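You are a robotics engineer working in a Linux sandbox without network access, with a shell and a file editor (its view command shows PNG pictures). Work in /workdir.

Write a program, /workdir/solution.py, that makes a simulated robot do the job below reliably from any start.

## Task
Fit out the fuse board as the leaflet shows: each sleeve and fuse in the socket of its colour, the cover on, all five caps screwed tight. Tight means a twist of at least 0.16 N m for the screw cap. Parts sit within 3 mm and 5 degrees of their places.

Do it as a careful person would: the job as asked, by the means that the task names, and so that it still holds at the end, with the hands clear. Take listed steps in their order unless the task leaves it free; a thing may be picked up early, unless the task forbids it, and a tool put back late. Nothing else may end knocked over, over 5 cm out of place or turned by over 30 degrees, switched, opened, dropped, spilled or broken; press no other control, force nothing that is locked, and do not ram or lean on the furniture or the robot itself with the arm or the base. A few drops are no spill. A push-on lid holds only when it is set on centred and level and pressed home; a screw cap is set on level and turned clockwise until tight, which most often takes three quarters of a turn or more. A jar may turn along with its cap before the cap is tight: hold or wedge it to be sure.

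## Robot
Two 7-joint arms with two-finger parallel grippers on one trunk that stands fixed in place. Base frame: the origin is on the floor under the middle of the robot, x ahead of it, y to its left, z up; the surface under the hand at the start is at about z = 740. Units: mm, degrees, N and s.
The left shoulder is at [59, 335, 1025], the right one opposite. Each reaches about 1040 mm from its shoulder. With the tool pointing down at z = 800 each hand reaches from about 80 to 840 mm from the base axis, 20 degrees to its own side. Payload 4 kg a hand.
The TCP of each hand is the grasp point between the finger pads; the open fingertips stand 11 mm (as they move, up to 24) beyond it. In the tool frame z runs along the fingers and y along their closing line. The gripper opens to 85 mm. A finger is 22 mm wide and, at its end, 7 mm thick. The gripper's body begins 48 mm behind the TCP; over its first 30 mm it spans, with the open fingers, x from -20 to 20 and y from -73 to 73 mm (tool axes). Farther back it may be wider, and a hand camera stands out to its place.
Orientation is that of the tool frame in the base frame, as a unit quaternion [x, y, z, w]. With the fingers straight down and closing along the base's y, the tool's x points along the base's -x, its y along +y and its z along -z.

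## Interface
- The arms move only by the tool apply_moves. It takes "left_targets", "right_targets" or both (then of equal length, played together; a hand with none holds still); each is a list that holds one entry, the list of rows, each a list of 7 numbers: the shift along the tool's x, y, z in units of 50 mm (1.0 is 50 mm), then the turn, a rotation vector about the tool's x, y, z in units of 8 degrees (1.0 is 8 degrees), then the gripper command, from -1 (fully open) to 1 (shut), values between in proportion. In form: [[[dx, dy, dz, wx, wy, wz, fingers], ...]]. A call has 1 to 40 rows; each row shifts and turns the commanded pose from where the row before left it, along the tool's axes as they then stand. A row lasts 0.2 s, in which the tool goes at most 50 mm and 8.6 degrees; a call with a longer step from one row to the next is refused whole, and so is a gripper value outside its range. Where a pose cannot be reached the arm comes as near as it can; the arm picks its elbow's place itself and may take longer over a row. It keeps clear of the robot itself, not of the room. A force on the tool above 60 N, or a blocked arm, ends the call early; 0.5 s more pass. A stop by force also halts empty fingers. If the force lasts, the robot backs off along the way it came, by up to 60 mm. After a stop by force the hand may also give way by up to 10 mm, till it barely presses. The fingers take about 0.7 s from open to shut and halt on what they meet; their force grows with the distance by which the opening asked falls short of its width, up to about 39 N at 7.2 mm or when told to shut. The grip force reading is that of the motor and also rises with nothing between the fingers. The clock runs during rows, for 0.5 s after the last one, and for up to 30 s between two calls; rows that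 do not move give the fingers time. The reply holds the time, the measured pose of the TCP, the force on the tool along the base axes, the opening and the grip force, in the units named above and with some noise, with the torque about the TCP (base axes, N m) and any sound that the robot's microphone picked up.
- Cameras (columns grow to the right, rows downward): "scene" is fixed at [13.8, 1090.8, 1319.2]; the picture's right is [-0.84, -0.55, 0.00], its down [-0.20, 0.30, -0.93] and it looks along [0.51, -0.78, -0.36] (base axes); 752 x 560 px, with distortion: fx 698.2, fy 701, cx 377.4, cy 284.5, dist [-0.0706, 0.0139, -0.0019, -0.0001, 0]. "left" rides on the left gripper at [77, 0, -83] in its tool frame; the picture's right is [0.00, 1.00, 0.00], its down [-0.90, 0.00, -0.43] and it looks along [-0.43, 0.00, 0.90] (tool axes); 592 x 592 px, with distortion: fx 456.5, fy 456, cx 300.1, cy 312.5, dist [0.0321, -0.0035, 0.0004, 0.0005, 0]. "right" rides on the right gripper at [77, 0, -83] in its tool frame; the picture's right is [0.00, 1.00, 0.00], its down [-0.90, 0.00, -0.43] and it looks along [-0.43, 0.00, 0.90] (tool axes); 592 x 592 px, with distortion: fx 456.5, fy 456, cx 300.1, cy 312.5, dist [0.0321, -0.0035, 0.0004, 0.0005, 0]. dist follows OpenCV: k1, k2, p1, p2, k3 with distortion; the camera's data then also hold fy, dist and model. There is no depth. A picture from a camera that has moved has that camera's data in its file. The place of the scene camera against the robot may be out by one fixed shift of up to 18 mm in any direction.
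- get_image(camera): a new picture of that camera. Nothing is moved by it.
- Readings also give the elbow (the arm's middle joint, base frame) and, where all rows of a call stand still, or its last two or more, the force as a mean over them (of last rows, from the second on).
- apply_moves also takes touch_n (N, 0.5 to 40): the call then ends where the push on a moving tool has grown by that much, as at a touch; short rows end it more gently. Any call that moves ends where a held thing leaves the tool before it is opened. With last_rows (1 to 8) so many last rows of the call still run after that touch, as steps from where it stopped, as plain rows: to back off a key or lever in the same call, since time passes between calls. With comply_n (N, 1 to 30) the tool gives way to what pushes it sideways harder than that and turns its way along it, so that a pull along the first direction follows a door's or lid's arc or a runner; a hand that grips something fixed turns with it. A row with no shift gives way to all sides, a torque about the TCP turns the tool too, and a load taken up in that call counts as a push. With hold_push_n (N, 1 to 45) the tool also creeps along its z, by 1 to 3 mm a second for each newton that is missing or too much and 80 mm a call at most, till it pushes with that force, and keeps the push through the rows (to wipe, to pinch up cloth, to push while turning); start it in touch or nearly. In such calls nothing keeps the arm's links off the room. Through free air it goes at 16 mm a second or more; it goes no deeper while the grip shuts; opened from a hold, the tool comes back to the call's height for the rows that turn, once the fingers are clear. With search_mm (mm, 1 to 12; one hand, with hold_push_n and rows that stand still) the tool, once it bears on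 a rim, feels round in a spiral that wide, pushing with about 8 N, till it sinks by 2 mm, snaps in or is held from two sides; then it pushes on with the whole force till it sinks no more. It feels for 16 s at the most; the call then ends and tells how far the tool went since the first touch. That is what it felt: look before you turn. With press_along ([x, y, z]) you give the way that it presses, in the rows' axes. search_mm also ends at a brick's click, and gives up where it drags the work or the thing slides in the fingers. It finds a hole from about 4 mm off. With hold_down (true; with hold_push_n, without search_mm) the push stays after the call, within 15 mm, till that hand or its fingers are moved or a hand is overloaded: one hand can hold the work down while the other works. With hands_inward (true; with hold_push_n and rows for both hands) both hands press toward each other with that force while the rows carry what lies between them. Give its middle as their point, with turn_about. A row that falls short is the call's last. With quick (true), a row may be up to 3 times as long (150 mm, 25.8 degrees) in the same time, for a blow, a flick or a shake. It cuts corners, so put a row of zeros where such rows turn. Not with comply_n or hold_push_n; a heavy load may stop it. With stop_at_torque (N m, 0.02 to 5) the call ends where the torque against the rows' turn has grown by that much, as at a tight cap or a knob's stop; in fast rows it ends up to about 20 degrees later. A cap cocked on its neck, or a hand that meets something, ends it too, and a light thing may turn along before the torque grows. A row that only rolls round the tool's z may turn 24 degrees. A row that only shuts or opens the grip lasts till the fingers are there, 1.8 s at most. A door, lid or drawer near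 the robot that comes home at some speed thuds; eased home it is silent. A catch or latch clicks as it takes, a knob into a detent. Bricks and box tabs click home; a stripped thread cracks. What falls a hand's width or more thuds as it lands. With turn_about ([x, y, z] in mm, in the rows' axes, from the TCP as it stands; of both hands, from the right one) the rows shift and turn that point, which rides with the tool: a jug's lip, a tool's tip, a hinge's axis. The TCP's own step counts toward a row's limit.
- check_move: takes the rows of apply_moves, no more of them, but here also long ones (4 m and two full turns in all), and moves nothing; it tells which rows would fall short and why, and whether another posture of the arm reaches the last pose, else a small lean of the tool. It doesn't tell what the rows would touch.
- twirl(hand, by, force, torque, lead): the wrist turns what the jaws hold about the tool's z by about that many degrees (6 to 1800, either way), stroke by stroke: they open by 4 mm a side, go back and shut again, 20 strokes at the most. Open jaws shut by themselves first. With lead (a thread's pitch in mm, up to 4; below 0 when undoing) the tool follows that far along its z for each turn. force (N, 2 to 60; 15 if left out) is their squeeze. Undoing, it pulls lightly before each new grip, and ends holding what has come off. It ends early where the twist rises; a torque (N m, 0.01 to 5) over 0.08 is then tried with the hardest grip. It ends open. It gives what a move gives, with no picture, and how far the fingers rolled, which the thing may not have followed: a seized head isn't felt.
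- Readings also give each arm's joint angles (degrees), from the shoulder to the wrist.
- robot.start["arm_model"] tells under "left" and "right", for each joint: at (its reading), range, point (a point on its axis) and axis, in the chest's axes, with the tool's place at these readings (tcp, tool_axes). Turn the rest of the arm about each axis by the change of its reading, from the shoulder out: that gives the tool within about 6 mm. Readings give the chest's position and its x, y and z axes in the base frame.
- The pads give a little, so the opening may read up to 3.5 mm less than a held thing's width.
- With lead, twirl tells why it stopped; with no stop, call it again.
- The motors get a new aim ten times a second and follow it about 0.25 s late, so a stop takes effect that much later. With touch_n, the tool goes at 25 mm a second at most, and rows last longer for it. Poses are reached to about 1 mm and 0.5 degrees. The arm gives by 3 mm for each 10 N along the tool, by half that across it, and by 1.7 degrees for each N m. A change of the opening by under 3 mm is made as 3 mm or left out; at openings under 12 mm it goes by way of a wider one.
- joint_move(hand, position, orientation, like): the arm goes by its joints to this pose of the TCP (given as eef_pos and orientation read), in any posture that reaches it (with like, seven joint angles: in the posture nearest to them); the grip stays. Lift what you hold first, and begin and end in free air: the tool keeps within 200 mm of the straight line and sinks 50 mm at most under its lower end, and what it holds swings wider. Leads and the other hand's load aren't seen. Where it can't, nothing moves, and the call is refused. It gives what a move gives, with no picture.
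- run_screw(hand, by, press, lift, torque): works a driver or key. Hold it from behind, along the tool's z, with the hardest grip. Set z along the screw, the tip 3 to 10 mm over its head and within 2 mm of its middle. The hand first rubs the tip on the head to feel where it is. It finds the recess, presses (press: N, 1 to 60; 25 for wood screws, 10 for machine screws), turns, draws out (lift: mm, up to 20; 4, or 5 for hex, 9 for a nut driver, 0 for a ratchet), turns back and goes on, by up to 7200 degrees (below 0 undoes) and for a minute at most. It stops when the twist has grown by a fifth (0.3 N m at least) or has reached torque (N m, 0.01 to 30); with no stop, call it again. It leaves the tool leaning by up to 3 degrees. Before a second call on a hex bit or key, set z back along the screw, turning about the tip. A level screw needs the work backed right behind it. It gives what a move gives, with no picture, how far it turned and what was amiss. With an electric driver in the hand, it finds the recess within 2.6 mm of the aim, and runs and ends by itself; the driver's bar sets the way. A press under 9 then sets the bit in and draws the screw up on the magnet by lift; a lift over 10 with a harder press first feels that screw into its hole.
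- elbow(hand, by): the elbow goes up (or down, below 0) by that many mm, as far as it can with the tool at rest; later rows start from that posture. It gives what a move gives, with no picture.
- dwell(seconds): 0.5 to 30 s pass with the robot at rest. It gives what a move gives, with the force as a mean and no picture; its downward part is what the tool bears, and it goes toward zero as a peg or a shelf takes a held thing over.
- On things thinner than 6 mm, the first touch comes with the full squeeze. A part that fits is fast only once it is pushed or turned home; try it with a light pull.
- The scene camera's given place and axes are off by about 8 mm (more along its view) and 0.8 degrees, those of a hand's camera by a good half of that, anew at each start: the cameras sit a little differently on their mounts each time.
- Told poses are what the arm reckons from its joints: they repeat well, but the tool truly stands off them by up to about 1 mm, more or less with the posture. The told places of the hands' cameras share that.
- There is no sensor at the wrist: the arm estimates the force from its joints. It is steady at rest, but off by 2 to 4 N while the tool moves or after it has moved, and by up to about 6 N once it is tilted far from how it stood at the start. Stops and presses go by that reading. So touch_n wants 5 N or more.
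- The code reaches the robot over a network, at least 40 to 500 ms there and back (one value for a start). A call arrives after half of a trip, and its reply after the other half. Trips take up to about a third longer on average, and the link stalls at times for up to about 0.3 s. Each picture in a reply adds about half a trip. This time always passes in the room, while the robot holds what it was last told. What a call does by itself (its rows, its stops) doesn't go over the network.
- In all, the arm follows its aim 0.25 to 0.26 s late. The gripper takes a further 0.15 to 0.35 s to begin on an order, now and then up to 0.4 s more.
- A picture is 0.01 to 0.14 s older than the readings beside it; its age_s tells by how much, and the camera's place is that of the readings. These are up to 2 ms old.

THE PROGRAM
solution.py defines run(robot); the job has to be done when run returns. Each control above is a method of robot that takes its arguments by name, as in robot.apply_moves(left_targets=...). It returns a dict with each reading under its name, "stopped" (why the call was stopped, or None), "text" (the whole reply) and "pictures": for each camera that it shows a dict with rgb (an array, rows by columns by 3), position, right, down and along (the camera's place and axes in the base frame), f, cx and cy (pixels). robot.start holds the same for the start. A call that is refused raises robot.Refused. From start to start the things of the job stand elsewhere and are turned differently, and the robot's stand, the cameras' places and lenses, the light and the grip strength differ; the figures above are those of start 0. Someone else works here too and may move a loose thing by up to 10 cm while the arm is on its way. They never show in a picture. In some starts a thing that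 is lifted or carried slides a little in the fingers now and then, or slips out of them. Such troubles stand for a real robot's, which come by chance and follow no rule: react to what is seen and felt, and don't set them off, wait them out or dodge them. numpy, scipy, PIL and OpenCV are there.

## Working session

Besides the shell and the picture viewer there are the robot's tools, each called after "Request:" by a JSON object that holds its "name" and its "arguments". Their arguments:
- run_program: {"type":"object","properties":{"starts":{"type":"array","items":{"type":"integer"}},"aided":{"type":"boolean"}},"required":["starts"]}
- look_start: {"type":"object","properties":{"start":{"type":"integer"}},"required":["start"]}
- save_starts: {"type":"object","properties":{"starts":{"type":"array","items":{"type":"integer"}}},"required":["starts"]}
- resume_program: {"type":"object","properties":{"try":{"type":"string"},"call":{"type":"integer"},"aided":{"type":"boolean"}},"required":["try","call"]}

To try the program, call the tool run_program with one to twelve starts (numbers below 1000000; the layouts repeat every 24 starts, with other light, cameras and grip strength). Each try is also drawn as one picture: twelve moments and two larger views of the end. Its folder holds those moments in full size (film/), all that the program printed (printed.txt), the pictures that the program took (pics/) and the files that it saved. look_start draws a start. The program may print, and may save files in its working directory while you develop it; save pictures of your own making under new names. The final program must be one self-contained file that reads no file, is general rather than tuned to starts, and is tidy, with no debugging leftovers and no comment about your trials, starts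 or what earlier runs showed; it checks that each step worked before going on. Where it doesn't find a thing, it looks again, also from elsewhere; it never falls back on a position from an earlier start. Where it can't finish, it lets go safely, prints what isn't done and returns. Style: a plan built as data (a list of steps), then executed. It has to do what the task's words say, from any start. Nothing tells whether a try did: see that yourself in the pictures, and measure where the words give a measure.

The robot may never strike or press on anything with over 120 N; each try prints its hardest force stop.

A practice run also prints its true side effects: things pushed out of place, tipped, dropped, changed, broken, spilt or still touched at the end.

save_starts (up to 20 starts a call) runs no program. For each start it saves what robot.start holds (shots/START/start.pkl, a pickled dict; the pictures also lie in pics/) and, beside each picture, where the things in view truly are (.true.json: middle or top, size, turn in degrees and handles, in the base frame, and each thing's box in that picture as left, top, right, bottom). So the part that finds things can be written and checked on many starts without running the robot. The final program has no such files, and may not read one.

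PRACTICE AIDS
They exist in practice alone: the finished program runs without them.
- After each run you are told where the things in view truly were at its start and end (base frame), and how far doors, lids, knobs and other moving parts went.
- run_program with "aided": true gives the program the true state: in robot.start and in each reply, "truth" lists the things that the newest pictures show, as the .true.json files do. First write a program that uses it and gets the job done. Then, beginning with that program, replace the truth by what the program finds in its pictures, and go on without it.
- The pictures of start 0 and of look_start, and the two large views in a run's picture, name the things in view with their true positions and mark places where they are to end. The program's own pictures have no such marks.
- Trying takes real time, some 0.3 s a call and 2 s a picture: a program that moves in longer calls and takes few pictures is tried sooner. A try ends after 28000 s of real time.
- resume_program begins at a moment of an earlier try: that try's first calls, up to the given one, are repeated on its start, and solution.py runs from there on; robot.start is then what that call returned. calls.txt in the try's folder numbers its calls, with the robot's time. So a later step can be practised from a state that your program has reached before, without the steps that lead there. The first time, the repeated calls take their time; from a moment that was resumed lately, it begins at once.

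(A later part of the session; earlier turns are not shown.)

```bash
cd /workdir; cat src/c_view.py src/d_board.py
```

```text
# ------------------------------------------------------------------------------ pictures

COLOURS = ("green", "red", "grey", "blue", "yellow")
TINTS = COLOURS + ("white", "brass", "black", "wood", "table")


def ramp(value, zero, one):
    return np.clip((value - zero) / (one - zero), 0.0, 1.0)


def tint_maps(rgb):
    """How well each pixel matches each of TINTS, from 0 to 255."""
    hue, _, value = cv2.split(cv2.cvtColor(rgb, cv2.COLOR_RGB2HSV))
    vivid = (value - rgb.min(-1)) / (value + 8.0)

    def near(centre, spread):
        return ramp(np.abs(wrap(hue - centre)), spread + 8, spread)

    table = near(207, 10) * ramp(vivid, 0.1, 0.15) * ramp(vivid, 0.48, 0.4)
    level = value / (np.median(value[table > 0.5]) if table.mean() > 0.02 else 150.0)
    maps = {"green": near(131, 22) * ramp(vivid, 0.12, 0.3),
            "red": near(1, 12) * ramp(vivid, 0.2, 0.45),
            "grey": ramp(vivid, 0.17, 0.09) * ramp(level, 1.5, 1.25) * ramp(level, 0.1, 0.25),
            "blue": near(221, 11) * ramp(vivid, 0.38, 0.52),
            "yellow": near(55, 12) * ramp(vivid, 0.25, 0.45),
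            "white": ramp(vivid, 0.28, 0.14) * ramp(level, 0.6, 1.0) * (1.0 - table),
            "brass": near(44, 14) * ramp(vivid, 0.25, 0.5),
            "black": np.maximum(ramp(level, 0.6, 0.4), 0.35 * ramp(vivid, 0.4, 0.3)) * (1.0 - table),
            "wood": near(43, 14) * ramp(vivid, 0.14, 0.26) * ramp(level, 0.6, 0.9),
            "table": table}
    return np.stack([(255 * maps[tint]).astype(np.uint8) for tint in TINTS], -1)


class View:
    """One picture of a hand's camera, with the place it was taken from."""

    def __init__(self, picture, hand):
        self.hand, self.raw = hand, picture["rgb"]
        self.size = np.array(self.raw.shape[1::-1])
        left, _, right = np.linalg.svd(np.array([picture["right"], picture["down"], picture["along"]]).T)
        self.told_pos, self.told_rot = np.array(picture["position"], float), left @ right
        self.focal = np.array([picture["f"], picture["fy"]])
        self.centre = np.array([picture["cx"], picture["cy"]])
        self.lens = picture["dist"]
        self.fingers = [hand.pos + box(*ranges) @ hand.rot.T for ranges in finger_boxes(hand.width)]
        self.develop()

    def place(self, mount, bias):
        self.eye = self.told_pos + self.gap + bias + self.told_rot @ mount[:3]
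        self.rot = self.told_rot @ turn(mount[3:])

    def develop(self):
        """Apply what is known of the camera by now."""
        self.gap = np.median(self.hand.gaps, 0)
        self.place(self.hand.mount, self.hand.bias)
        self.tints = tint_maps(self.softened(0.7))
        self.slopes = {}
        self.unmask()

    def softened(self, blur):
        gains = np.float32(self.hand.gains)
        return cv2.GaussianBlur(np.minimum(self.raw * gains, 255 * gains.min()), (0, 0), blur)

    def unmask(self, fingers=True):
        """Start the record of what hides what: for each pixel, the height up to which things are hidden."""
        self.hidden = np.zeros(self.raw.shape[:2], np.uint16)
        for corners in self.fingers if fingers else ():
            self.mask(corners, 9999, grow=6)

    def mask(self, points, height, grow=0):
        ahead = points[(points - self.eye) @ self.rot[:, 2] > 12.0]
        if len(ahead) > 2:
            patch = np.zeros(self.hidden.shape, np.uint8)
            hull = cv2.convexHull(np.clip(self.project(ahead), -8000, 8000).round().astype(np.int32))
            cv2.fillConvexPoly(patch, hull, 1)
            cv2.polylines(patch, [hull], True, int(grow >= 0), 1 + 2 * abs(grow))
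            np.maximum(self.hidden, np.uint16(height), out=self.hidden, where=patch > 0)

    def project(self, points):
        local = (points - self.eye) @ self.rot
        depth = np.maximum(local[..., 2], 1.0)
        x, y = local[..., 0] / depth, local[..., 1] / depth
        k1, k2, p1, p2 = self.lens[:4]
        r2 = np.minimum(x * x + y * y, 2.0)
        radial = 1.0 + r2 * (k1 + k2 * r2) + 2 * p1 * y + 2 * p2 * x
        return np.stack([x * radial + p2 * r2, y * radial + p1 * r2], -1) * self.focal + self.centre

    def pixels(self, points):
        """The rows and columns that show these points, and whether they are in sight."""
        spots = np.rint(self.project(points)).astype(np.int32)
        inside = np.clip(spots, 3, self.size - 4)
        rows, columns = inside[..., 1], inside[..., 0]
        return rows, columns, (inside == spots).all(-1) & (self.hidden[rows, columns] < points[..., 2])

    def covers(self, points, radius):
        """Whether balls around these points reach into the picture."""
        local = (points - self.eye) @ self.rot
        return np.abs(local[..., :2]).max(-1) < 0.68 * local[..., 2] + radius

    def normals(self, points, tangents):
        along = unit(self.project(points + 0.3 * tangents) - self.project(points))
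        return np.stack([-along[..., 1], along[..., 0]], -1)

    def scale(self, point):
        """Pixels per mm at this point."""
        return self.focal[0] / max((point - self.eye) @ self.rot[:, 2], 60.0)

    def slope(self, rows, columns, blur):
        """The colour gradient's tensor at these pixels and this blur, in contrast across the edge."""
        blur = 2 ** round(np.log2(max(blur, 1.0)))
        if blur not in self.slopes:
            soft = self.softened(blur)
            gain = 0.31 * np.hypot(blur, 1.0) / (soft.max(-1, keepdims=True) + 50.0)
            gx, gy = ((cv2.Sobel(soft, -1, *order) * gain)[blur // 2::blur, blur // 2::blur]
                      for order in ((1, 0), (0, 1)))
            self.slopes[blur] = np.stack([gx * gx, gx * gy, gy * gy]).mean(-1).astype(np.float16)
        tensor = self.slopes[blur]
        last_row, last_column = np.array(tensor.shape[1:]) - 1
        return np.float32(tensor[:, np.minimum(rows // blur, last_row), np.minimum(columns // blur, last_column)])

    def edge_support(self, points, tangents, blur):
        """How clearly (0 to 1) an edge runs along each tangent, and whether its point is in sight."""
        rows, columns, seen = self.pixels(points)
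        xx, xy, yy = self.slope(rows, columns, blur)
        nx, ny = np.moveaxis(self.normals(points, tangents), -1, 0)
        across = np.abs(nx * nx * xx + 2 * nx * ny * xy + ny * ny * yy)
        contrast = np.maximum(np.sqrt(across) - 1.2 * np.sqrt(np.abs(xx + yy - across)), 0.0)
        return contrast ** 2 / (contrast ** 2 + 0.08 ** 2), seen

    def snap(self, points, tangents, reach, keys=None):
        """Find the edges nearest to these points: their pixels, their normals and which were found.

        A key weighs red, green and blue such that the sum rises outward across that edge.
        """
        spots, normals = self.project(points), self.normals(points, tangents)
        steps = np.arange(-reach - 1.0, reach + 1.1, 0.25)
        line = (spots[:, None] + steps[:, None] * normals[:, None]).astype(np.float32)
        colours = cv2.remap(np.float32(self.raw), line, None, cv2.INTER_LINEAR, borderMode=cv2.BORDER_REPLICATE)
        jumps, steps = colours[:, 8:] - colours[:, :-8], steps[4:-4]
        strength = norm(jumps) / 1.7 if keys is None else (jumps * keys[:, None]).sum(-1)
        best = (strength * (1.0 - 0.5 * (steps / reach) ** 2)).argmax(1)
        peak = strength[np.arange(len(best)), best]
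        weight = np.maximum(strength - 0.6 * peak[:, None], 0) * (np.abs(steps - steps[best, None]) < 1.6)
        offset = (weight * steps).sum(1) / (weight.sum(1) + 1e-6)
        found = self.pixels(points)[2] & (peak > 7.0) & (best > 0) & (best < len(steps) - 1)
        return spots + offset[:, None] * normals, normals, found

    def plan_view(self, grid, tint):
        """One tint at the points of a grid; NaN where they are out of sight."""
        rows, columns, seen = self.pixels(grid)
        return np.where(seen, self.tints[rows, columns, TINTS.index(tint)] / 255.0, np.nan)


def fit_edges(views, outline, guess, slack, reaches):
    """Adjust the values so that outline(values, view) lies on the edges in the views.

    outline gives points, tangents, which of them can be seen, and keys (see View.snap).
    slack tells how far each value is thought to be from the guess at most.
    """
    values = guess = np.array(guess, float)
    for reach in reaches:
        marks = []
        for view in views:
            points, tangents, visible, keys = outline(values, view)
            spots, normals, found = view.snap(points, tangents, reach, keys)
            marks.append((view, spots, normals, found & (visible > 0)))

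        def misses(trial):
            gaps = []
            for view, spots, normals, found in marks:
                points = outline(trial, view)[0]
                gaps.append(((view.project(points) - spots) * normals).sum(1)[found])
            return np.concatenate(gaps + [(trial - guess) / slack * 0.3])

        values = least_squares(misses, values, loss="cauchy", f_scale=max(reach / 4, 0.5), x_scale=slack,
                               diff_step=1e-6, max_nfev=15).x
    return values


# ----------------------------------------------------------------------------- the board

PITCH = 60.0                        # from socket to socket; COLOURS is their order from the left
PLATE, COLLAR, RIM = 10.2, 25.9, 35.9       # heights over the table: label, white collar, brass ring
PATCH_X, PATCH_SIZE = -40.75, np.array([12.4, 52.8])
RING = 16.04


def table_grid(height, step, around=(0.0, 0.0), reach=np.inf):
    """A level grid of points at this height over the table."""
    ranges = np.clip(np.array(around[:2]) + [[-reach], [reach]], *AREA).T
    x, y = np.meshgrid(*(np.arange(low, high, step) for low, high in ranges), indexing="ij")
    return np.stack([x, y, np.full_like(x, TABLE + height)], -1)


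def blobs(mask, grid):
    """The outlines, in mm, of the patches in a mask on a grid."""
    outlines, _ = cv2.findContours(mask.astype(np.uint8), cv2.RETR_EXTERNAL, cv2.CHAIN_APPROX_NONE)
    return [grid[outline[:, 0, 1], outline[:, 0, 0], :2].astype(np.float32) for outline in outlines]


def rectangle(outline):
    """The middle, the direction of the long side, the length and the width of an outline."""
    middle, (first, second), angle = cv2.minAreaRect(outline)
    return np.array(middle), angle + (0 if first > second else 90), max(first, second), min(first, second)


@dataclass
class Board:
    """The middle socket's place on the table, and the direction from the labels to the sockets."""
    x: float
    y: float
    yaw: float

    def at(self, local):
        return np.asarray(local, float) @ turn(UP * self.yaw).T + [self.x, self.y, TABLE]

    @staticmethod
    def offset(colour):
        return (2 - COLOURS.index(colour)) * PITCH

    def socket(self, colour, height=0.0):
        return self.at([0.0, self.offset(colour), height])

    def patch(self, colour):
        return self.at([PATCH_X, self.offset(colour), PLATE])

    def solids(self):
        """The lugs, the plate, the plinth and the sockets."""
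        parts = [box((-31, -6), (-186, 186), (0, 5)), box((-80, 43), (-165, 165), (0, PLATE)),
                 box((-23, 23), (-147, 147), (PLATE, 16.5))]
        for colour in COLOURS:
            middle = [0.0, self.offset(colour), 0.0]
            parts += [middle + np.vstack([circle(radius, 16, low), circle(radius, 16, high)])
                      for radius, low, high in ((19.0, 16.5, COLLAR), (RING, COLLAR, RIM))]
        return [self.at(part) for part in parts]


def board_marks():
    """Edges of the bare board in its own frame: points, outward directions, keys and facing.

    Facing is 1 for an edge that shows on its far side only, -1 on its near side, else 0.
    """
    keys = {"green": (1, 0, 0), "red": (0, 1, 0), "grey": (0, 1, 0), "blue": (1, 0, 0), "yellow": (0, 0, 1)}
    marks = []
    for colour in COLOURS:
        socket = np.array([0.0, Board.offset(colour), 0.0])
        for out in heading(np.arange(0.0, 360.0, 90.0)):
            along = np.cross(UP, out)
            half, length = np.abs(out[:2]) @ PATCH_SIZE / 2, np.abs(along[:2]) @ PATCH_SIZE
            for shift in np.linspace(-0.35, 0.35, int(length // 8) + 3) * length:
                marks.append((socket + [PATCH_X, 0, PLATE] + out * half + along * shift, out, keys[colour], 0))
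        for out in heading(np.arange(0.0, 360.0, 30.0)):
            marks.append((socket + UP * RIM + out * RING, out, (-0.75, 0, 1), 1))
            marks.append((socket + UP * COLLAR + out * RING, out, (-0.75, 0, 1), -1))
    return [np.array(column, float) for column in zip(*marks)]


def label_patches(view):
    """The coloured patches of the label that a view shows whole: colour, pixel and the board they imply."""
    grid, found = table_grid(PLATE, 1.5, view.eye, 450.0), []
    for colour in ("green", "red", "blue", "yellow"):
        for outline in blobs(view.plan_view(grid, colour) > 0.5, grid):
            middle, direction, length, width = rectangle(outline)
            if abs(length - PATCH_SIZE[1]) < 5.0 and abs(width - PATCH_SIZE[0]) < 4.0:
                yaw = direction % 180.0 - 90.0
                x, y = middle - Board(0.0, 0.0, yaw).patch(colour)[:2]
                found.append((colour, view.project(np.append(middle, TABLE + PLATE)), (x, y, yaw)))
    return found


def find_board(views):
    """The board's rough place, by the vote of its label's patches."""
    votes = np.array([vote for view in views for _, _, vote in label_patches(view)]).reshape(-1, 3)
    agreeing = max((votes[norm(votes - vote) < 25.0] for vote in votes), key=len, default=[])
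    if len(agreeing) < 3:
        raise Trouble("the board is nowhere to be seen")
    return Board(*np.median(agreeing, 0))


def calibrate(hands, views, rough):
    """Find the board's exact place together with each camera's mount and white balance."""
    def unpack(values, view):
        errors = values[3:].reshape(-1, 8)[hands.index(view.hand)]
        view.place(errors[:6], np.append(errors[6:], 0.0))
        return Board(*values[:3])

    def patch_misses(values):
        gaps = [(values - guess) / slack]
        for view, colour, pixel in patches:
            middle = unpack(values, view).patch(colour)
            gaps.append(view.project(middle) - pixel)
        return np.concatenate(gaps)

    def outline(values, view):
        board = unpack(values, view)
        points, outward = board.at(local), out @ turn(UP * board.yaw).T
        away = (unit(points - view.eye) * outward).sum(1)
        return points, np.cross(UP, outward), (facing == 0) | (facing * away > 0.03), keys

    local, out, keys, facing = board_marks()
    guess = np.array([rough.x, rough.y, rough.yaw] + [0.0] * 8 * len(hands))
    slack = np.array([30.0, 30.0, 10.0] + ([8.0] * 3 + [1.0] * 3 + [0.3, 0.3]) * len(hands))
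    patches = [(view, colour, pixel) for view in views for colour, pixel, vote in label_patches(view)
               if norm(vote - guess[:3]) < 30.0]
    values = least_squares(patch_misses, guess, loss="soft_l1", x_scale=slack).x
    values = fit_edges(views, outline, values, slack, (6, 4, 2, 2))
    board = Board(*values[:3])
    for hand, errors in zip(hands, values[3:].reshape(-1, 8)):
        gaps, greys = [], []
        for view in (view for view in views if view.hand is hand):
            points, tangents, visible, _ = outline(values, view)
            spots, _, found = view.snap(points, tangents, 4, keys)
            gaps += norm(spots - view.project(points))[found & visible].tolist()
            rows, columns, seen = view.pixels(board.patch("grey") + np.mgrid[-3:4, -18:19, 0:1].reshape(3, -1).T)
            greys += view.raw[rows[seen], columns[seen]].tolist()
        if len(gaps) < 200 or np.median(gaps) > 0.8 or not greys:
            raise Trouble(f"the {hand.side} camera could not be matched to the board")
        grey = np.array(greys, float) + 1.0
        hand.mount, hand.bias = errors[:6], np.append(errors[6:], 0.0)
        hand.gains = np.median(grey.mean(1, keepdims=True) / grey, 0)
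        hand.take(hand.reply)
    for view in views:
        view.develop()
    return board
```

```bash
cd /workdir; cat src/e_shapes.py; cat dev/lib.py exp/common.py
```

```text
# ---------------------------------------------------------------------- how things look

ELEVATIONS = np.arange(-90.0, 91.0, 5.0)
SURE = 0.35         # a match that needs no rival to be tried


def line(start, end, count):
    """Points along a straight edge, each with the stretch of the edge that it stands for."""
    stretch = (np.array(end, float) - start) / count
    return [(start + stretch * (k + 0.5), stretch) for k in range(count)]


def hoop(middle, axis, radius):
    """The same for a circular edge around the x or the z axis."""
    spokes = np.roll(circle(radius, 16), axis[0], 1)
    return [(middle + spoke, np.cross(axis, spoke) * np.pi / 8) for spoke in spokes]


class Shape:
    """A kind of thing: its edges, points of a known tint, and the solids it fills.

    They are given in its own frame, which has z along the thing's axis and x upward. A shape's
    pose is a position and an axis; the poses in which it can rest are (height, axes) pairs.
    """

    def __init__(self, edges, paints, solids, rests, grain):
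        self.points, self.stretches = (np.array(column, float) for column in zip(*sum(edges, [])))
        self.lines = np.repeat(np.eye(len(edges)), [len(edge) for edge in edges], 0)
        self.spots = np.array([spot for spot, _ in paints], float)
        self.tints = np.array([TINTS.index(tint) for _, tint in paints])
        self.groups = self.tints[:, None] == np.unique(self.tints)
        self.solids, self.rests = solids, rests
        self.grain = grain      # the step in which it is sought
        self.reach = norm(self.points).max()

    def frame(self, axis, front=UP):
        front = front + [1e-4, 0.0, 0.0]
        front = unit(front - axis * (front * axis).sum(-1, keepdims=True))
        return np.stack([front, np.cross(axis, front), axis], -2)

    def bodies(self, pos, axis, up=UP):
        return [pos + solid @ self.frame(axis, up) for solid in self.solids]

    def edges(self, pos, axis, eye):
        """Points on the edges, their tangents, and how much of each shows from the eye."""
        frame = self.frame(axis)
        points = pos[..., None, :] + self.points @ frame
        shares = norm(self.stretches) / norm(self.stretches).sum()
        return points, unit(self.stretches) @ frame, np.broadcast_to(shares, points.shape[:-1])

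    def paints(self, pos, axis, eye):
        """The tinted points, and how much of each shows from the eye."""
        spots = pos[..., None, :] + self.spots @ self.frame(axis)
        return spots, np.full(spots.shape[:-1], 1.0 / len(self.spots))


class Round(Shape):
    """A turned part, with its middle as origin; its frame's x turns toward whoever looks at it.

    The profile runs from foot to top and the rings show as edges; both hold (height, radius).
    Bands are (height, radius, tint, upward part of the surface's normal).
    """

    def __init__(self, profile, rings, bands, rests, grain):
        heights, radii = np.array(profile, float).T
        self.length, self.radius = heights[-1], radii.max()
        half = self.length / 2
        self.outline = heights - half, radii
        edges = [hoop(UP * (z - half), (0, 0, 1), r) for z, r in rings]
        edges += [line([0, side * r0, z0 - half], [0, side * r1, z1 - half], int(z1 - z0) // 3)
                  for (z0, r0), (z1, r1) in zip(profile, profile[1:]) for side in (-1, 1) if z1 - z0 > 4]
        paints = [(spot, tint) for z, r, tint, _ in bands for spot in circle(r, 8, z - half)]
        normals = np.vstack([circle(np.sqrt(1.0 - up ** 2), 8, up) for *_, up in bands])
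        solid = np.vstack([circle(r, 16, z - half) for z, r in profile])
        ways = {"upright": (half, UP[None]), "inverted": (half, -UP[None]),
                "lying": (self.radius, heading(np.arange(0.0, 360.0, 20.0)))}
        super().__init__(edges, paints, [solid], [ways[rest] for rest in rests], grain)
        self.flanks = np.abs(self.points[:, 1]) * self.lines[:, len(rings):].any(1)
        self.edge_shares = self.shares(self.points, lambda rays: norm(np.cross(rays, self.stretches)))
        self.paint_shares = self.shares(self.spots, lambda rays: np.maximum((rays * normals).sum(1) - 0.2, 0.0))

    def shares(self, points, weigh):
        """For each of ELEVATIONS, each point's share in what an eye there sees."""
        table = []
        for level, up, _ in heading(ELEVATIONS):
            rays = unit(200.0 * np.array([level, 0.0, up]) - points)
            sight = points[:, None] + np.arange(1.0, 60.0)[:, None] * rays[:, None]
            inside = norm(sight[..., :2]) < np.interp(sight[..., 2], *self.outline, left=0, right=0) - 0.4
            weights = weigh(rays) * ~inside.any(1)
            table.append(weights / max(weights.sum(), 1e-6))
        return np.array(table)

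    def seen_from(self, pos, axis, eye):
        elevation = np.degrees(np.arcsin(np.clip((unit(eye - pos) * axis).sum(-1), -1.0, 1.0)))
        return self.frame(axis, eye - pos), np.rint((elevation + 90.0) / 5.0).astype(int)

    def edges(self, pos, axis, eye):
        frame, level = self.seen_from(pos, axis, eye)
        near = np.minimum(self.flanks / (norm(np.cross(eye - pos, axis))[..., None] + 1.0), 0.5)
        bulge = (1.0 / np.sqrt(1.0 - near ** 2) - 1.0) * self.points[:, 1]
        points = pos[..., None, :] + self.points @ frame + bulge[..., None] * frame[..., None, 1, :]
        return points, unit(self.stretches) @ frame, self.edge_shares[level]

    def paints(self, pos, axis, eye):
        frame, level = self.seen_from(pos, axis, eye)
        return pos[..., None, :] + self.spots @ frame, self.paint_shares[level]


class Bar(Shape):
    """A level bar with its middle as origin, and holes in its top: (place along it, radius)."""

    def __init__(self, length, width, height, tint, holes=()):
        self.length, self.radius, self.top = length, width / 2, height / 2
        corners = box([self.top], [-width / 2, width / 2], [-length / 2, length / 2])
        edges = [line(corners[start], corners[end], count)
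                 for start, end, count in ((0, 1, 24), (2, 3, 24), (0, 2, 6), (1, 3, 6))]
        edges += [hoop([self.top, 0, place], (1, 0, 0), radius) for place, radius in holes]
        spots = box([self.top], [-0.38 * width, 0.38 * width], np.linspace(-0.47, 0.47, 16) * length)
        paints = [(spot, tint) for spot in spots]
        solid = box([-self.top, self.top], [-width / 2, width / 2], [-length / 2, length / 2])
        super().__init__(edges, paints, [solid], [(self.top, heading(np.arange(0.0, 180.0, 4.0)))], 6.0)


def leaflet():
    """A card that stands like a tent and faces the robot; the origin is the middle of its front foot."""
    half, face, slope = 210.3, np.array([0.866, 0.5, 0.0]), 0.577
    edges = [line(-half * UP, half * UP, 20)] + [line(end * UP, end * UP + 120 * face, 6) for end in (-half, half)]
    paints = [(face * up + UP * along, "white") for up in (12, 40) for along in np.linspace(-200, 200, 9)]
    paints += [([-4, -15, along], "table") for along in np.linspace(-200, 200, 9)]
    solids = [box([back / slope, min((back + 15) / slope, 270)], [back, 310 - back], [-half, half])
              for back in range(0, 151, 15)]
    return Shape(edges, paints, solids, [(4.0, heading(np.arange(50.0, 131.0, 4.0)))], 10.0)


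def tip_radius(colour):
    return 3.0 + COLOURS.index(colour)


def sleeve(colour):
    mouth = tip_radius(colour) + 1.8
    brim = (mouth + 10.75) / 2
    return Round([(0, 10.75), (19, 10.75)], [(0, 10.75), (0, mouth - 1.2), (19, 10.75), (19, mouth), (18.9, mouth - 1.2)],
                 [(19, brim, colour, 1), (0, brim, colour, -1), (6, 10.75, colour, 0), (14, 10.75, colour, 0)],
                 ("upright", "lying"), 3.0)


def fuse(colour):
    tip = tip_radius(colour)
    return Round([(0, tip), (15, tip), (15.1, 8.5), (17, 10.5), (44, 10.5), (47.5, 7.5), (50, 7)],
                 [(0, tip), (17, 10.5), (33, 10.5), (44, 10.5), (50, 7), (50, 4.5)],
                 [(50, 2.0, colour, 1), (36.5, 10.5, colour, 0), (40.5, 10.5, colour, 0),
                  (45.7, 9.0, "white", 0.65), (19, 10.5, "white", 0), (31, 10.5, "white", 0)],
                 ("upright", "lying", "inverted"), 3.0)


CAP = Round([(0, 13.3), (16, 13.3), (16.1, 15.5), (18, 17), (45, 17), (50, 13.7)],
            [(0, 13.3), (17, 16.5), (50, 13.7), (50, 5.5)],
            [(4, 13.3, "brass", 0), (11, 13.3, "brass", 0), (22, 17, "white", 0), (32, 17, "white", 0),
             (42, 17, "white", 0), (50, 10, "white", 1)],
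            ("lying", "upright", "inverted"), 5.0)
COVER = Bar(302.0, 54.0, 24.0, "black", [(Board.offset(colour), 17.7) for colour in COLOURS])
RACK = Bar(249.0, 48.0, 22.0, "wood")


def tint_match(shape, pos, axis, views):
    """How well (0 to 1) the views show the shape's tints at each of these poses."""
    sums, counts, due = np.zeros((3, len(pos), shape.groups.shape[1]))
    for view in views:
        near = np.flatnonzero(view.covers(pos, shape.reach))
        spots, shares = shape.paints(pos[near], axis[near], view.eye)
        rows, columns, seen = view.pixels(spots)
        sums[near] += (shares * seen * view.tints[rows, columns, shape.tints] / 255.0) @ shape.groups
        counts[near] += (shares * seen) @ shape.groups
        due[near] = np.maximum(due[near], shares @ shape.groups)
    return np.prod((sums + 0.005) / (counts + 0.1 * due + 0.01), 1) ** (1.0 / shape.groups.shape[1])


def edge_match(shape, pos, axis, views, blur=0.0):
    """How well (0 to 1) the views show each and all of the shape's edges at each pose, and how much they see."""
    sums, counts = np.zeros((2, len(pos), shape.lines.shape[1]))
    for view in views:
        near = np.flatnonzero(view.covers(pos, shape.reach))
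        if len(near):
            points, tangents, shares = shape.edges(pos[near], axis[near], view.eye)
            support, seen = view.edge_support(points, tangents, max(blur, 0.6) * view.scale(pos[near[0]]))
            sums[near] += (shares * seen * support) @ shape.lines
            counts[near] += (shares * seen) @ shape.lines
    seen = counts.sum(1) + 1e-6
    logs = np.log(0.08 + 0.92 * sums / (counts + 1e-6))
    return np.exp((counts * logs).sum(1) / seen) * seen / (seen + 0.15), seen


def spread(pos, axis, shifts, spin, moves):
    """All poses that come of these ones by each move: multiples of two shifts and of one turn."""
    return ((pos[:, None] + moves[:, :2] @ shifts).reshape(-1, 3),
            np.einsum("mij,nj->nmi", turn(moves[:, 2:] * spin), axis).reshape(-1, 3))


def climb(shape, pos, axis, score, plane):
    """The best score and pose near these poses, by ever finer steps in a plane and turns within it."""
    pivot = np.cross(*plane)
    moves = box((-1, 0, 1), (-1, 0, 1), (-1, 0, 1) if abs(axis[0] @ pivot) < 0.7 else (0,))
    for step, kept in zip(shape.grain / np.array([2.0, 4.0, 8.0]), (12, 4, 2)):
        best = np.argsort(-score(pos, axis, step))[:kept]
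        pos, axis = spread(pos[best], axis[best], plane * step, pivot * 80.0 * step / shape.reach, moves)
    scores = score(pos, axis, 0.0)
    return scores.max(), pos[scores.argmax()], axis[scores.argmax()]


def search(shape, cells, views):
    """The best match of a shape that rests on one of these points: score, position and axis."""
    def score(pos, axis, blur):
        return np.sqrt(tint_match(shape, pos, axis, views)) * edge_match(shape, pos, axis, views, blur)[0] ** 2

    found = [(0.0, None, None)]
    for height, axes in shape.rests:
        places = cells + UP * height
        tints = np.array([tint_match(shape, places, np.broadcast_to(axis, places.shape), views) for axis in axes])
        which, where = np.unravel_index(np.argsort(-tints, None)[:600], tints.shape)
        if tints.max(initial=0.0) > 0.2:
            found.append(climb(shape, places[where], axes[which], score, LEVEL))
        if found[-1][0] > SURE:
            break
    return max(found, key=lambda match: match[0])


def fit_pose(shape, pos, axis, views, shifts, turns, reach):
    """Lay a shape on the edges in the views by moving it along shifts and about turns.

    The length of each shift and turn tells how far off the pose may be that way.
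    """
    shifts, turns = np.reshape(shifts, (-1, 3)), np.reshape(turns, (-1, 3))

    def pose(values):
        return pos + values[:len(shifts)] @ shifts, turn(values[len(shifts):] @ turns) @ axis

    def outline(values, view):
        points, tangents, shares = shape.edges(*pose(values), view.eye)
        return points, tangents, shares > 0.12 * shares.max(), None

    views = [view for view in views if view.covers(pos, shape.reach)]
    count = len(shifts) + len(turns)
    return pose(fit_edges(views, outline, np.zeros(count), np.ones(count), (reach, 2.5, 1.5)))


import glob,pickle,time,sys,types,os
for f in sorted(glob.glob('/workdir/src/*.py')): exec(compile(open(f).read(),f,'exec'))
np.set_printoptions(precision=2,suppress=True,linewidth=200)
def A(*v): return np.array(v,float)
class FakeRobot:
    def __init__(s,start): s.start=start
def mkview(r,hands):
    h=hands[r['side']=='right']; h.pos,h.rot,h.width=r['pos']+h.bias,r['rot'],r['width']; h.gaps.append(r['pos']+h.rot@CAMERA_AT-r['pic']['position']); v=View(r['pic'],h); v.truth=r.get('truth'); return v
def dataset(d):
    st=pickle.load(open(d+'/start.pkl','rb')); hands=[Hand(FakeRobot(st),s) for s in ('left','right')]
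    recs=pickle.load(open(d+'/survey.pkl','rb'))
    return hands,[mkview(r,hands) for r in recs]
def dots(im,v,P,col=(255,0,255),s=1):
    for u in v.project(np.reshape(P,(-1,3))): 
        if np.abs(u).max()<5000: cv2.circle(im,(int((u[0]+.5)*s*16-8),int((u[1]+.5)*s*16-8)),16,col,-1,cv2.LINE_AA,4)
def sheet(ims,cols,name='view/m.jpg'):
    ims=list(ims)
    while len(ims)%cols: ims.append(ims[0]*0)
    cv2.imwrite(name,np.vstack([np.hstack(ims[i:i+cols]) for i in range(0,len(ims),cols)])[...,::-1],[1,90])
def world_of(s):
    """calibrated hands, views, board, truth for layout s (cached calibration)"""
    hands,views=dataset(f'data/{s}'); c=f'data/cal{s}.pkl'
    if os.path.exists(c):
        b,e=pickle.load(open(c,'rb')); b=Board(*b)
        for h,x in zip(hands,e): h.mount,h.bias,h.gains=x; h.take(h.reply)
        for v in views: v.develop()
    else:
        b=calibrate(hands,views,find_board(views[:12])); pickle.dump(((b.x,b.y,b.yaw),[(h.mount,h.bias,h.gains) for h in hands]),open(c,'wb'))
    tr={}
    for v in views:
        for t in v.truth or []: tr[(t['name'],tuple(t['centre']))]=t
    return hands,views,b,list(tr.values())
def found_world(s):
    """World of layout s from a cached detection (no views kept)"""
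    c=f'data/world{s}.pkl'; st=pickle.load(open(f'data/{s}/start.pkl','rb'))
    if not os.path.exists(c):
        hands,views,b,tr=world_of(s); W=World(b,views[:12]); W.observe(views[:12])
        pickle.dump(((b.x,b.y,b.yaw),W.top,[(t.pos,t.axis) for t in W.things]),open(c,'wb'))
    b,top,P=pickle.load(open(c,'rb'))
    class V:
        def plan_view(s,g,t): return np.ones(g.shape[:2])
    W=World(Board(*b),[V()]); W.top=top
    for t,(p,a) in zip(W.things,P): t.pos,t.axis=p,a
    hands=[Hand(FakeRobot(st),x) for x in ('left','right')]
    for h in hands:
        q=np.array(ELBOW_UP,float); q[0]=0
        for k in range(200):
            pos,rot,J=h.arm.forward(q); g=np.append((h.arm.home.pos-pos)/1000,np.radians(turn_vector(h.arm.home.rot@rot.T))); q=q+0.2*np.degrees(np.linalg.pinv(J)@g)+0.05*(np.eye(7)-np.linalg.pinv(J)@J)@(np.array(ELBOW_UP)-q)*[0,0,1,0,1,0,0]
        h.joints=h.home_joints=q; h.pos,h.rot=h.aim=h.arm.home.pos,h.arm.home.rot
    return W,hands
import pickle
np.set_printoptions(precision=1,suppress=True,linewidth=200)
def A(*v): return np.array(v,float)
def things(r):
    t=r['truth']
    return t['things'] if isinstance(t,dict) and 'things' in t else t
def say(h,*a): print(*a,h.pos,'ang',A(h.pose.yaw,h.pose.tilt),'q',h.joints,'w',h.width,h.reply['stopped'] and h.reply['stopped'][:60])
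def keep(h,out):
    r=h.robot.get_image(camera=h.side); picture=r['pictures'][h.side]
    h.gaps.append(h.pos - h.bias + h.rot @ CAMERA_AT - picture["position"])
    out.append(dict(pic=picture,side=h.side,pos=h.pos-h.bias,rot=h.rot,width=h.width,joints=h.joints,truth=things(r) if 'truth' in r else None))
    return View(picture,h)
```

```bash
cd /workdir; head -40 runs/019_start1/log.txt; echo ......; tail -5 runs/019_start1/log.txt; echo; cat runs/019_start4/log.txt
```

```text
  43   100 survey; lost: []
  49   128 take green sleeve l [547.  597.3 749.5] yaw 0 tilt 0 open 34 w 21.4 hold [-0.5 -0.  27.3] lag [-0.5 -0.1  0.4] err [-0.   0.3  0.5] tilt 0
  51   133   held  d [-1.6  0.   0.3] ang 1.5  was err [1.4 0.3 0.1] tilt 0
  55   142   STOP apply_moves stopped in row 10 (left hand): the force on the tool changed by as much as was asked; the commanded pose now lies on the row's line, as far along as the tool got
  55   142   lower ok yaw 0 tilt 2 at [451.4   0.  779.2] off [ 0.3  0.5 -2.1] touch
  62   155 take green sleeve l [450.7   0.6 749.5] yaw 0 tilt 0 open 34 w 21.4 hold [ 0.6 -0.  27.1] lag [0.7 0.6 0.6] err [ 0.7 -0.4  0.5] tilt 0
  64   157   held  d [-0.2  0.  -0.1] ang 1.5  was err [ 0.6 -0.4 -0.2] tilt 0
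  68   166   STOP apply_moves stopped in row 10 (left hand): the force on the tool changed by as much as was asked; the commanded pose now lies on the row's line, as far along as the tool got
  68   166   lower ok yaw 0 tilt 2 at [448.8   0.  778.5] off [ 0.4 -0.1 -1.5] touch
  75   180 take green sleeve l [450.8   0.  749.5] yaw 0 tilt 0 open 34 w 21.4 hold [ 0.6  0.  26.8] lag [ 0.8 -0.6  0.9] err [0.8 0.  0.5] tilt 0
  77   181   held  d [-1.  -0.   0.6] ang 1.0  was err [1.3 0.2 0.5] tilt 1
  81   190   lower ok yaw 0 tilt 1 at [449.7   0.  778.9] off [-0.4 -0.2 -2.4] 
  88   204 take green sleeve l [450.6  -0.4 749.5] yaw 0 tilt 0 open 34 w 21.4 hold [ 1.3  0.  27.2] lag [ 1.5 -0.2  0.5] err [ 0.6 -0.4  0.5] tilt 0
  90   206   held  d [-0.4  0.   0.2] ang 1.5  was err [ 0.8 -0.  -0.2] tilt 0
  94   215   STOP apply_moves stopped in row 10 (left hand): the force on the tool changed by as much as was asked; the commanded pose now lies on the row's line, as far along as the tool got
  94   215   lower ok yaw 0 tilt 2 at [448.3   0.  778.8] off [-0.2  0.1 -1.9] touch
 101   228 take green sleeve l [449.8  -0.1 749.5] yaw 0 tilt 0 open 34 w 21.4 hold [ 0.   0.  27.2] lag [ 0.1 -0.4  0.5] err [ 0.8 -0.1  0.5] tilt 0
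 103   230   held  d [-0.  -0.   0.1] ang 1.5  was err [ 0.8 -0.4 -0.1] tilt 0
 107   239   lower ok yaw 0 tilt 2 at [449.2   0.  778.8] off [-0.   0.5 -1.8] 
 114   253 take green sleeve l [449.8   0.5 749.5] yaw 0 tilt 0 open 34 w 21.4 hold [ 0.4 -0.  26.7] lag [ 0.4 -0.1  1. ] err [0.8 0.5 0.5] tilt 0
 116   255   held  d [-0.2  0.   0.2] ang 1.4  was err [-0.1 -0.1 -0.2] tilt 0
 120   264   lower ok yaw 0 tilt 1 at [449.2   0.  778.4] off [-0.4 -0.4 -2.3] 
 127   278 take green sleeve l [449.7  -0.5 749.5] yaw 0 tilt 0 open 34 w 21.4 hold [ 1.5 -0.  26. ] lag [ 1.7 -0.   1.7] err [0.7 0.5 0.5] tilt 0
 129   280   held  d [-0.6  0.  -0.1] ang 1.5  was err [ 0.4 -0.1  0.4] tilt 0
 133   288   lower ok yaw 0 tilt 2 at [448.3   0.  777.4] off [-0.1  0.1 -1.9] 
 140   302 take green sleeve l [450.5   0.3 749.5] yaw 0 tilt 0 open 34 w 21.1 hold [ 2.2 -0.  25.6] lag [2.3 0.  2.1] err [0.5 0.3 0.5] tilt 0
 142   304   held  d [-0.3  0.  -0.2] ang 1.4  was err [ 0.3  0.1 -0.1] tilt 0
 146   313   STOP apply_moves stopped in row 10 (left hand): the force on the tool changed by as much as was asked; the commanded pose now lies on the row's line, as far along as the tool got
 146   313   lower ok yaw 0 tilt 2 at [447.4   0.  776.8] off [ 0.2 -0.4 -1.8] touch
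 153   326 take green sleeve l [450.6  -0.4 749.5] yaw 0 tilt 0 open 34 w 21.1 hold [ 0.8 -0.  27.9] lag [ 0.9  0.  -0.2] err [0.6 0.6 0.5] tilt 0
 155   329   held  d [-0.9  0.   0.8] ang 1.5  was err [0.9 0.4 0.6] tilt 0
 159   338   STOP apply_moves stopped in row 13 (left hand): the force on the tool changed by as much as was asked; the commanded pose now lies on the row's line, as far along as the tool got
 159   338   lower ok yaw 0 tilt 2 at [597.2 190.6 802.7] off [-0.5  0.3 -2.6] touch
 162   340   height 2.4 err [-0.   1.6  0.5] tilt 0
 167   352 take red sleeve l [558.3 454.2 749.5] yaw 0 tilt 0 open 34 w 21.1 hold [-1.2 -0.  27.1] lag [-1.3  0.7  0.6] err [-0.7  0.2  0.5] tilt 0
 169   356   held  d [-0.3  0.   0.2] ang 1.4  was err [ 0.5  0.1 -0.2] tilt 1
 173   365   STOP apply_moves stopped in row 10 (left hand): the force on the tool changed by as much as was asked; the commanded pose now lies on the row's line, as far along as the tool got
 173   365   lower ok yaw 0 tilt 1 at [451.    0.  778.8] off [ 0.1 -0.1 -2.2] touch
 180   379 take red sleeve l [450.6  -0.3 749.5] yaw 0 tilt 0 open 34 w 21.1 hold [ 0.1 -0.  27.1] lag [-0.1  0.   0.6] err [ 0.6 -0.3  0.5] tilt 0
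 182   381   held  d [-1.1  0.   0.7] ang 1.3  was err [ 0.3 -0.2 -0.2] tilt 0
......
 360   723 >>> Not done: seat the cap at the blue socket.
 360   723 >>> Not done: tighten the cap at the blue socket.
 360   723 >>> Not done: seat the cap at the yellow socket.
 360   723 >>> Not done: tighten the cap at the yellow socket.
 360   723 cpu 66 real 329 mem 284

  43    90 survey; lost: []
  49   120 take green sleeve l [767.7 311.1 749.5] yaw 150 tilt 0 open 34 w 20.9 hold [ 0.1  0.  26.6] lag [0.7 1.3 1.1] err [-0.3  0.1  0.5] tilt 0
  51   125   held  d [-1.1 -0.  -0.4] ang 1.3  was err [ 0.5 -0.6 -0.1] tilt 1
  55   133   lower ok yaw 0 tilt 1 at [450.4   0.  777.7] off [ 1.1 -0.3 -1.8] 
  62   145 take green sleeve l [451.6  -0.3 749.5] yaw 0 tilt 0 open 34 w 20.9 hold [ 1.3 -0.  27.6] lag [1.2 0.9 0.1] err [-0.4 -0.3  0.5] tilt 0
  64   148   held  d [-0.5  0.   0.3] ang 1.4  was err [-0.  -0.   0.3] tilt 0
  68   155   STOP apply_moves stopped in row 11 (left hand): the force on the tool changed by as much as was asked; the commanded pose now lies on the row's line, as far along as the tool got
  68   155   lower ok yaw 0 tilt 1 at [596.6 139.7 802. ] off [ 0.6  0.7 -1.5] touch
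  71   158   height 2.0 err [-1.  -1.3  0.5] tilt 0
  76   167 take red sleeve l [478.3 287.5 749.5] yaw 0 tilt 0 open 34 w 21.1 hold [ 0.3 -0.  27.6] lag [0.2 0.2 0.1] err [0.3 0.5 0.5] tilt 0
  78   170   held  d [-0.3  0.  -0.1] ang 0.9  was err [ 0.3 -0.6 -0.3] tilt 0
  82   177   STOP apply_moves stopped in row 11 (left hand): the force on the tool changed by as much as was asked; the commanded pose now lies on the row's line, as far along as the tool got
  82   177   lower ok yaw 0 tilt 1 at [597.6  79.7 801.6] off [ 0.6 -0.2 -1.3] touch
  85   180   height 0.1 err [-1.1 -0.3  0.5] tilt 0
  90   190 take grey sleeve l [613.2 381.1 749.5] yaw 0 tilt 0 open 34 w 20.9 hold [-0.1  0.  28.1] lag [-0.1 -0.  -0.4] err [0.2 0.1 0.5] tilt 0
  92   194   held  d [-0.9  0.   0.8] ang 1.2  was err [ 0.4 -0.8 -0.2] tilt 0
  96   201   STOP apply_moves stopped in row 12 (left hand): the force on the tool changed by as much as was asked; the commanded pose now lies on the row's line, as far along as the tool got
  96   201   lower ok yaw 0 tilt 1 at [598.2  19.7 803.1] off [ 0.  -0.2 -2.6] touch
  99   204   height -0.9 err [-1.1 -0.3  0.5] tilt 0
 104   214 take blue sleeve l [613.1 247.3 749.5] yaw 0 tilt 0 open 34 w 22.0 hold [ 0.   0.  26.1] lag [ 0.2 -0.2  1.6] err [0.1 0.3 0.5] tilt 0
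 106   217   held  d [-0.6 -0.   0.3] ang 1.6  was err [-0.  -0.3  0.1] tilt 0
 110   225   STOP apply_moves stopped in row 10 (left hand): the force on the tool changed by as much as was asked; the commanded pose now lies on the row's line, as far along as the tool got
 110   225   lower ok yaw 0 tilt 2 at [449.7   0.  777.9] off [ 0.1 -0.2 -2. ] touch
 118   244 take blue sleeve r [450.7  -0.4 749.5] yaw 0 tilt 0 open 34 w 22.0 hold [ 1.   0.  26.8] lag [ 1.1 -0.1  0.9] err [-0.3 -0.4  0.5] tilt 0
 120   246   held  d [ 0.3 -0.  -1.1] ang 1.1  was err [-0.2 -0.   0. ] tilt 0
 124   254   STOP apply_moves stopped in row 10 (right hand): the force on the tool changed by as much as was asked; the commanded pose now lies on the row's line, as far along as the tool got
 124   254   lower ok yaw 0 tilt 1 at [448.1   0.  777.1] off [ 0.2  0.3 -0.7] touch
 131   266 take blue sleeve r [449.9   0.2 749.5] yaw 0 tilt 0 open 34 w 22.0 hold [ 0.4  0.  27.5] lag [ 0.4 -0.3  0.2] err [-0.1  0.2  0.5] tilt 0
 133   269   held  d [-0.7 -0.  -0.7] ang 0.4  was err [ 0.4  0.2 -0.5] tilt 1
 137   276   STOP apply_moves stopped in row 11 (right hand): the force on the tool changed by as much as was asked; the commanded pose now lies on the row's line, as far along as the tool got
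 137   276   lower ok yaw 0 tilt 1 at [597.8 -40.3 800.9] off [-0.2 -0.1 -0.9] touch
 140   278   height 2.9 err [-0.2 -0.3  0.5] tilt 0
 146   293 take yellow sleeve l [461.  343.2 749.5] yaw 0 tilt 0 open 34 w 22.0 hold [ 1.6 -0.  26.6] lag [1.6 0.1 1.1] err [-0.   0.2  0.5] tilt 0
 148   296   held  d [-0.9  0.   0.8] ang 0.4  was err [ 0.1 -0.8  0.2] tilt 0
 152   304   lower ok yaw 0 tilt -1 at [449.5   0.  779. ] off [ 0.7 -0.4 -2.6] 
 160   324 take yellow sleeve r [451.3  -0.6 749.5] yaw 0 tilt 0 open 34 w 21.6 hold [-1.6 -0.  28. ] lag [-1.7  0.7 -0.3] err [ 0.3 -0.6  0.5] tilt 0
 162   327   held  d [-0.   0.  -0.2] ang 1.2  was err [ 0.1 -0.   0.2] tilt 0
 166   334   STOP apply_moves stopped in row 12 (right hand): the force on the tool changed by as much as was asked; the commanded pose now lies on the row's line, as far along as the tool got
 166   334   lower ok yaw 0 tilt 1 at [ 598.9 -100.3  801.9] off [ 0.4  0.3 -1.8] touch
 169   337   height -1.0 err [-1.3 -0.3  0.5] tilt 0
 175   352 take  cover l [747.5  30.  752. ] yaw 267 tilt 25 open 67 w 54.0 hold [27.4 -0.  34.6] lag [ 1.7 -1.  -1.3] err [-0.5 -1.   0. ] tilt 0
 177   354   held  d [-0.3  0.   2.1] ang 1.8  was err [-0.2 -0.3  0.4] tilt 0
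 181   362   lower ok yaw 270 tilt 23 at [598.1  59.1 787. ] off [-0.5 -0.2 -1.6] 
 184   364   height 0.0 err [ 0.9 -0.3  0.2] tilt 0
 189   378 take green fuse l [652.  -33.6 765. ] yaw 0 tilt 25 open 34 w 20.9 hold [-3.6  0.  27.4] lag [ 2.3 -0.7 -2.5] err [ 0.  -0.6  0. ] tilt 0
 191   380   held  d [-0.3 -0.   0.3] ang 0.0  was err [ 0.5 -0.3  0.3] tilt 1
 195   387   lower ok yaw 0 tilt 25 at [589.9 139.7 815.8] off [ 0.2  0.1 -3.4] 
 198   390   height 0.2 err [ 0.  -0.3  0. ] tilt 0
 203   403 take red fuse l [578.7 314.4 765. ] yaw 0 tilt 0 open 34 w 20.9 hold [-0.4  0.  25.3] lag [-0.4 -0.4 -0.1] err [-0.3 -0.6  0. ] tilt 0
 205   406   held  d [ 1.1  0.  -1.6] ang 0.7  was err [-0.1 -0.7  0.2] tilt 0
 209   413   STOP apply_moves stopped in row 11 (left hand): the force on the tool changed by as much as was asked; the commanded pose now lies on the row's line, as far along as the tool got
 209   413   lower ok yaw 0 tilt 1 at [596.9  79.7 812.7] off [-0.4  0.2 -1.3] touch
 212   416   height 1.6 err [ 0.9 -0.3  0. ] tilt 0
 217   428 take grey fuse l [610.4 464.  765. ] yaw 0 tilt 12 open 34 w 20.9 hold [-2.2 -0.  26.5] lag [ 0.6  0.1 -1.5] err [ 0.4 -0.   0. ] tilt 0
 219   432   held SLID d [11.4  0.  17.1] ang 14.4  was err [ 0.2 -0.  -0.1] tilt 0
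 221   434   held SLID d [-2.5  0.  13.8] ang 3.1  was err [ 17.8   0.2 -10.2] tilt 14
 223   436   held SLID d [2.6 0.  3.9] ang 2.8  was err [ 20.7  -0.1 -24.9] tilt 11
 225   438   held  d [ 0.3 -0.   0.1] ang 0.0  was err [ 26.2   0.1 -25.9] tilt 14
 229   445   lower ok yaw 0 tilt 26 at [561.9  19.7 839.8] off [ 0.9  0.4 -6.2] 
 232   448   height 19.8 err [58.9  1.7 25. ] tilt 90
 232   448 >>> Trying again: the fuse does not sit in its place.
 232   448 let_go
 234   452   MOVED grey fuse [597.9  19.7 805.8] [541.7  18.2 760.7]
 241   471 take grey fuse r [539.3  18.3 760.7] yaw 178 tilt -35 open 34 w 20.9 hold [-7.3  0.  28.7] lag [-1.2  0.1 -1.1] err [ 0.3  0.3 -0.3] tilt 90
 243   478   held  d [ 0.7 -0.  -0.5] ang 0.2  was err [-0.8 -0.2  0.5] tilt 0
 247   485   lower ok yaw 0 tilt 55 at [578.5  19.7 810.6] off [-0.2  0.2 -1.6] 
 250   489   height 0.7 err [-1.1 -0.3  0. ] tilt 0
 257   509 take blue fuse l [468.  232.7 765. ] yaw 45 tilt 12 open 34 w 20.9 hold [-2.2  0.  25. ] lag [ 0.3 -0.  -0. ] err [-0.  -0.3  0. ] tilt 0
 259   513   held SLID d [15.1  0.  14. ] ang 11.1  was err [-0.6 -0.3 -0.6] tilt 0
 261   515   held SLID d [2. 0. 6.] ang 4.1  was err [ 16.5 -10.4  -8.1] tilt 11
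 263   517   held  d [0.3 0.  0.5] ang 0.1  was err [ 21.2 -12.6 -10.2] tilt 15
 267   524   STOP apply_moves stopped in row 11 (left hand): the force on the tool changed by as much as was asked; the commanded pose now lies on the row's line, as far along as the tool got
 267   524   lower ok yaw 330 tilt 27 at [568.1 -23.1 822.5] off [ 0.   0.8 -0.6] touch
 270   527   height -3.7 err [238.8  41.7  35. ] tilt 90
 275   539 take yellow fuse l [776.3 464.4 765. ] yaw 15 tilt 25 open 34 w 20.4 hold [-5.   0.  24.7] lag [-0.1  0.  -0.6] err [ 0.3 -0.6  0. ] tilt 0
 277   544   held SLID d [ 5.9 -0.  13.6] ang 5.9  was err [-0.1 -0.7  0.4] tilt 0
 279   546   held SLID d [0.8 0.  5.5] ang 0.6  was err [11.2  2.9 -9. ] tilt 6
 281   548   held  d [2.1 0.  1.3] ang 1.0  was err [ 14.7   4.  -13. ] tilt 6
 285   555   STOP apply_moves stopped in row 11 (left hand): the force on the tool changed by as much as was asked; the commanded pose now lies on the row's line, as far along as the tool got
 285   555   lower ok yaw 15 tilt 30 at [ 572.7 -107.   826.1] off [ 0.1  0.4 -1.6] touch
 288   558   height 13.2 err [189.7 -36.3  35. ] tilt 90
 288   558 >>> Trying again: the fuse does not sit in its place.
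 288   558 let_go
 291   568   LOST yellow fuse [ 597.7 -100.3  799.2]
 318   610   found yellow fuse [363.3 -60.8 750.5] [-0.1 -1.   0. ]
 318   610 survey; lost: []
 324   633   STOP apply_moves stopped in row 12 (left hand): the force on the tool changed by as much as was asked; the commanded pose now lies on the row's line, as far along as the tool got
 324   633 >>> Trying again: the fingers met something on their way to the fuse.
 326   635 let_go
 328   637   MOVED yellow fuse [363.3 -61.7 750.5] [373.7 -62.3 750.5]
 331   644 take yellow fuse l [373.7 -62.3 750.5] yaw -93 tilt -12 open 34 w 20.4 hold [-10.6  -0.   19.9] lag [ 1.1 -0.3  0.6] err [-0.3 -0.3 -0.5] tilt 90
 333   650   held SLID d [ 4.9  0.  14.2] ang 33.5  was err [-0.5 -0.8  0.1] tilt 0
 335   652   held  d [ 0.7 -0.   0.7] ang 1.7  was err [12.7 -0.4 -6.4] tilt 33
 339   660   STOP apply_moves stopped in row 11 (left hand): the force on the tool changed by as much as was asked; the commanded pose now lies on the row's line, as far along as the tool got
 340   677   SEARCH chest axes: [[1.0, 0.0, 0.0002], [0.0, 1.0, 0.0], [-0.0002, 0.0, 1.0]]
 340   677   lower FAILED yaw 0 tilt 43 at [ 577.8 -100.3  817.8] off [-0.4 -0.5  1.8] 
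 341   678 >>> Trying again: the left arm did not get there: it fell short.
 342   681   STOP apply_moves stopped in row 12 (left hand): the force on the tool changed by as much as was asked; the commanded pose now lies on the row's line, as far along as the tool got
 344   684 let_go
 372   731 survey; lost: ['yellow fuse']
 372   731 >>> Trying again: the fuse is nowhere to be seen.
 372   731 let_go
 400   780 survey; lost: ['yellow fuse']
 400   780 >>> Trying again: the fuse is nowhere to be seen.
 400   780 let_go
 428   830 survey; lost: ['yellow fuse']
 428   830 >>> Trying again: the fuse is nowhere to be seen.
 428   830 let_go
 456   880 survey; lost: ['yellow fuse']
 456   880 >>> Trying again: the fuse is nowhere to be seen.
 456   880 let_go
 456   880 >>> Stopped: the fuse is nowhere to be seen.
 456   880 let_go
 458   893 >>> Not done: seat the fuse at the yellow socket.
 458   893 >>> Not done: seat the cap at the green socket.
 458   893 >>> Not done: tighten the cap at the green socket.
 458   893 >>> Not done: seat the cap at the red socket.
 458   893 >>> Not done: tighten the cap at the red socket.
 458   893 >>> Not done: seat the cap at the grey socket.
 458   893 >>> Not done: tighten the cap at the grey socket.
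 458   893 >>> Not done: seat the cap at the blue socket.
 458   893 >>> Not done: tighten the cap at the blue socket.
 458   893 >>> Not done: seat the cap at the yellow socket.
 458   893 >>> Not done: tighten the cap at the yellow socket.
 458   893 cpu 80 real 418 mem 284
```

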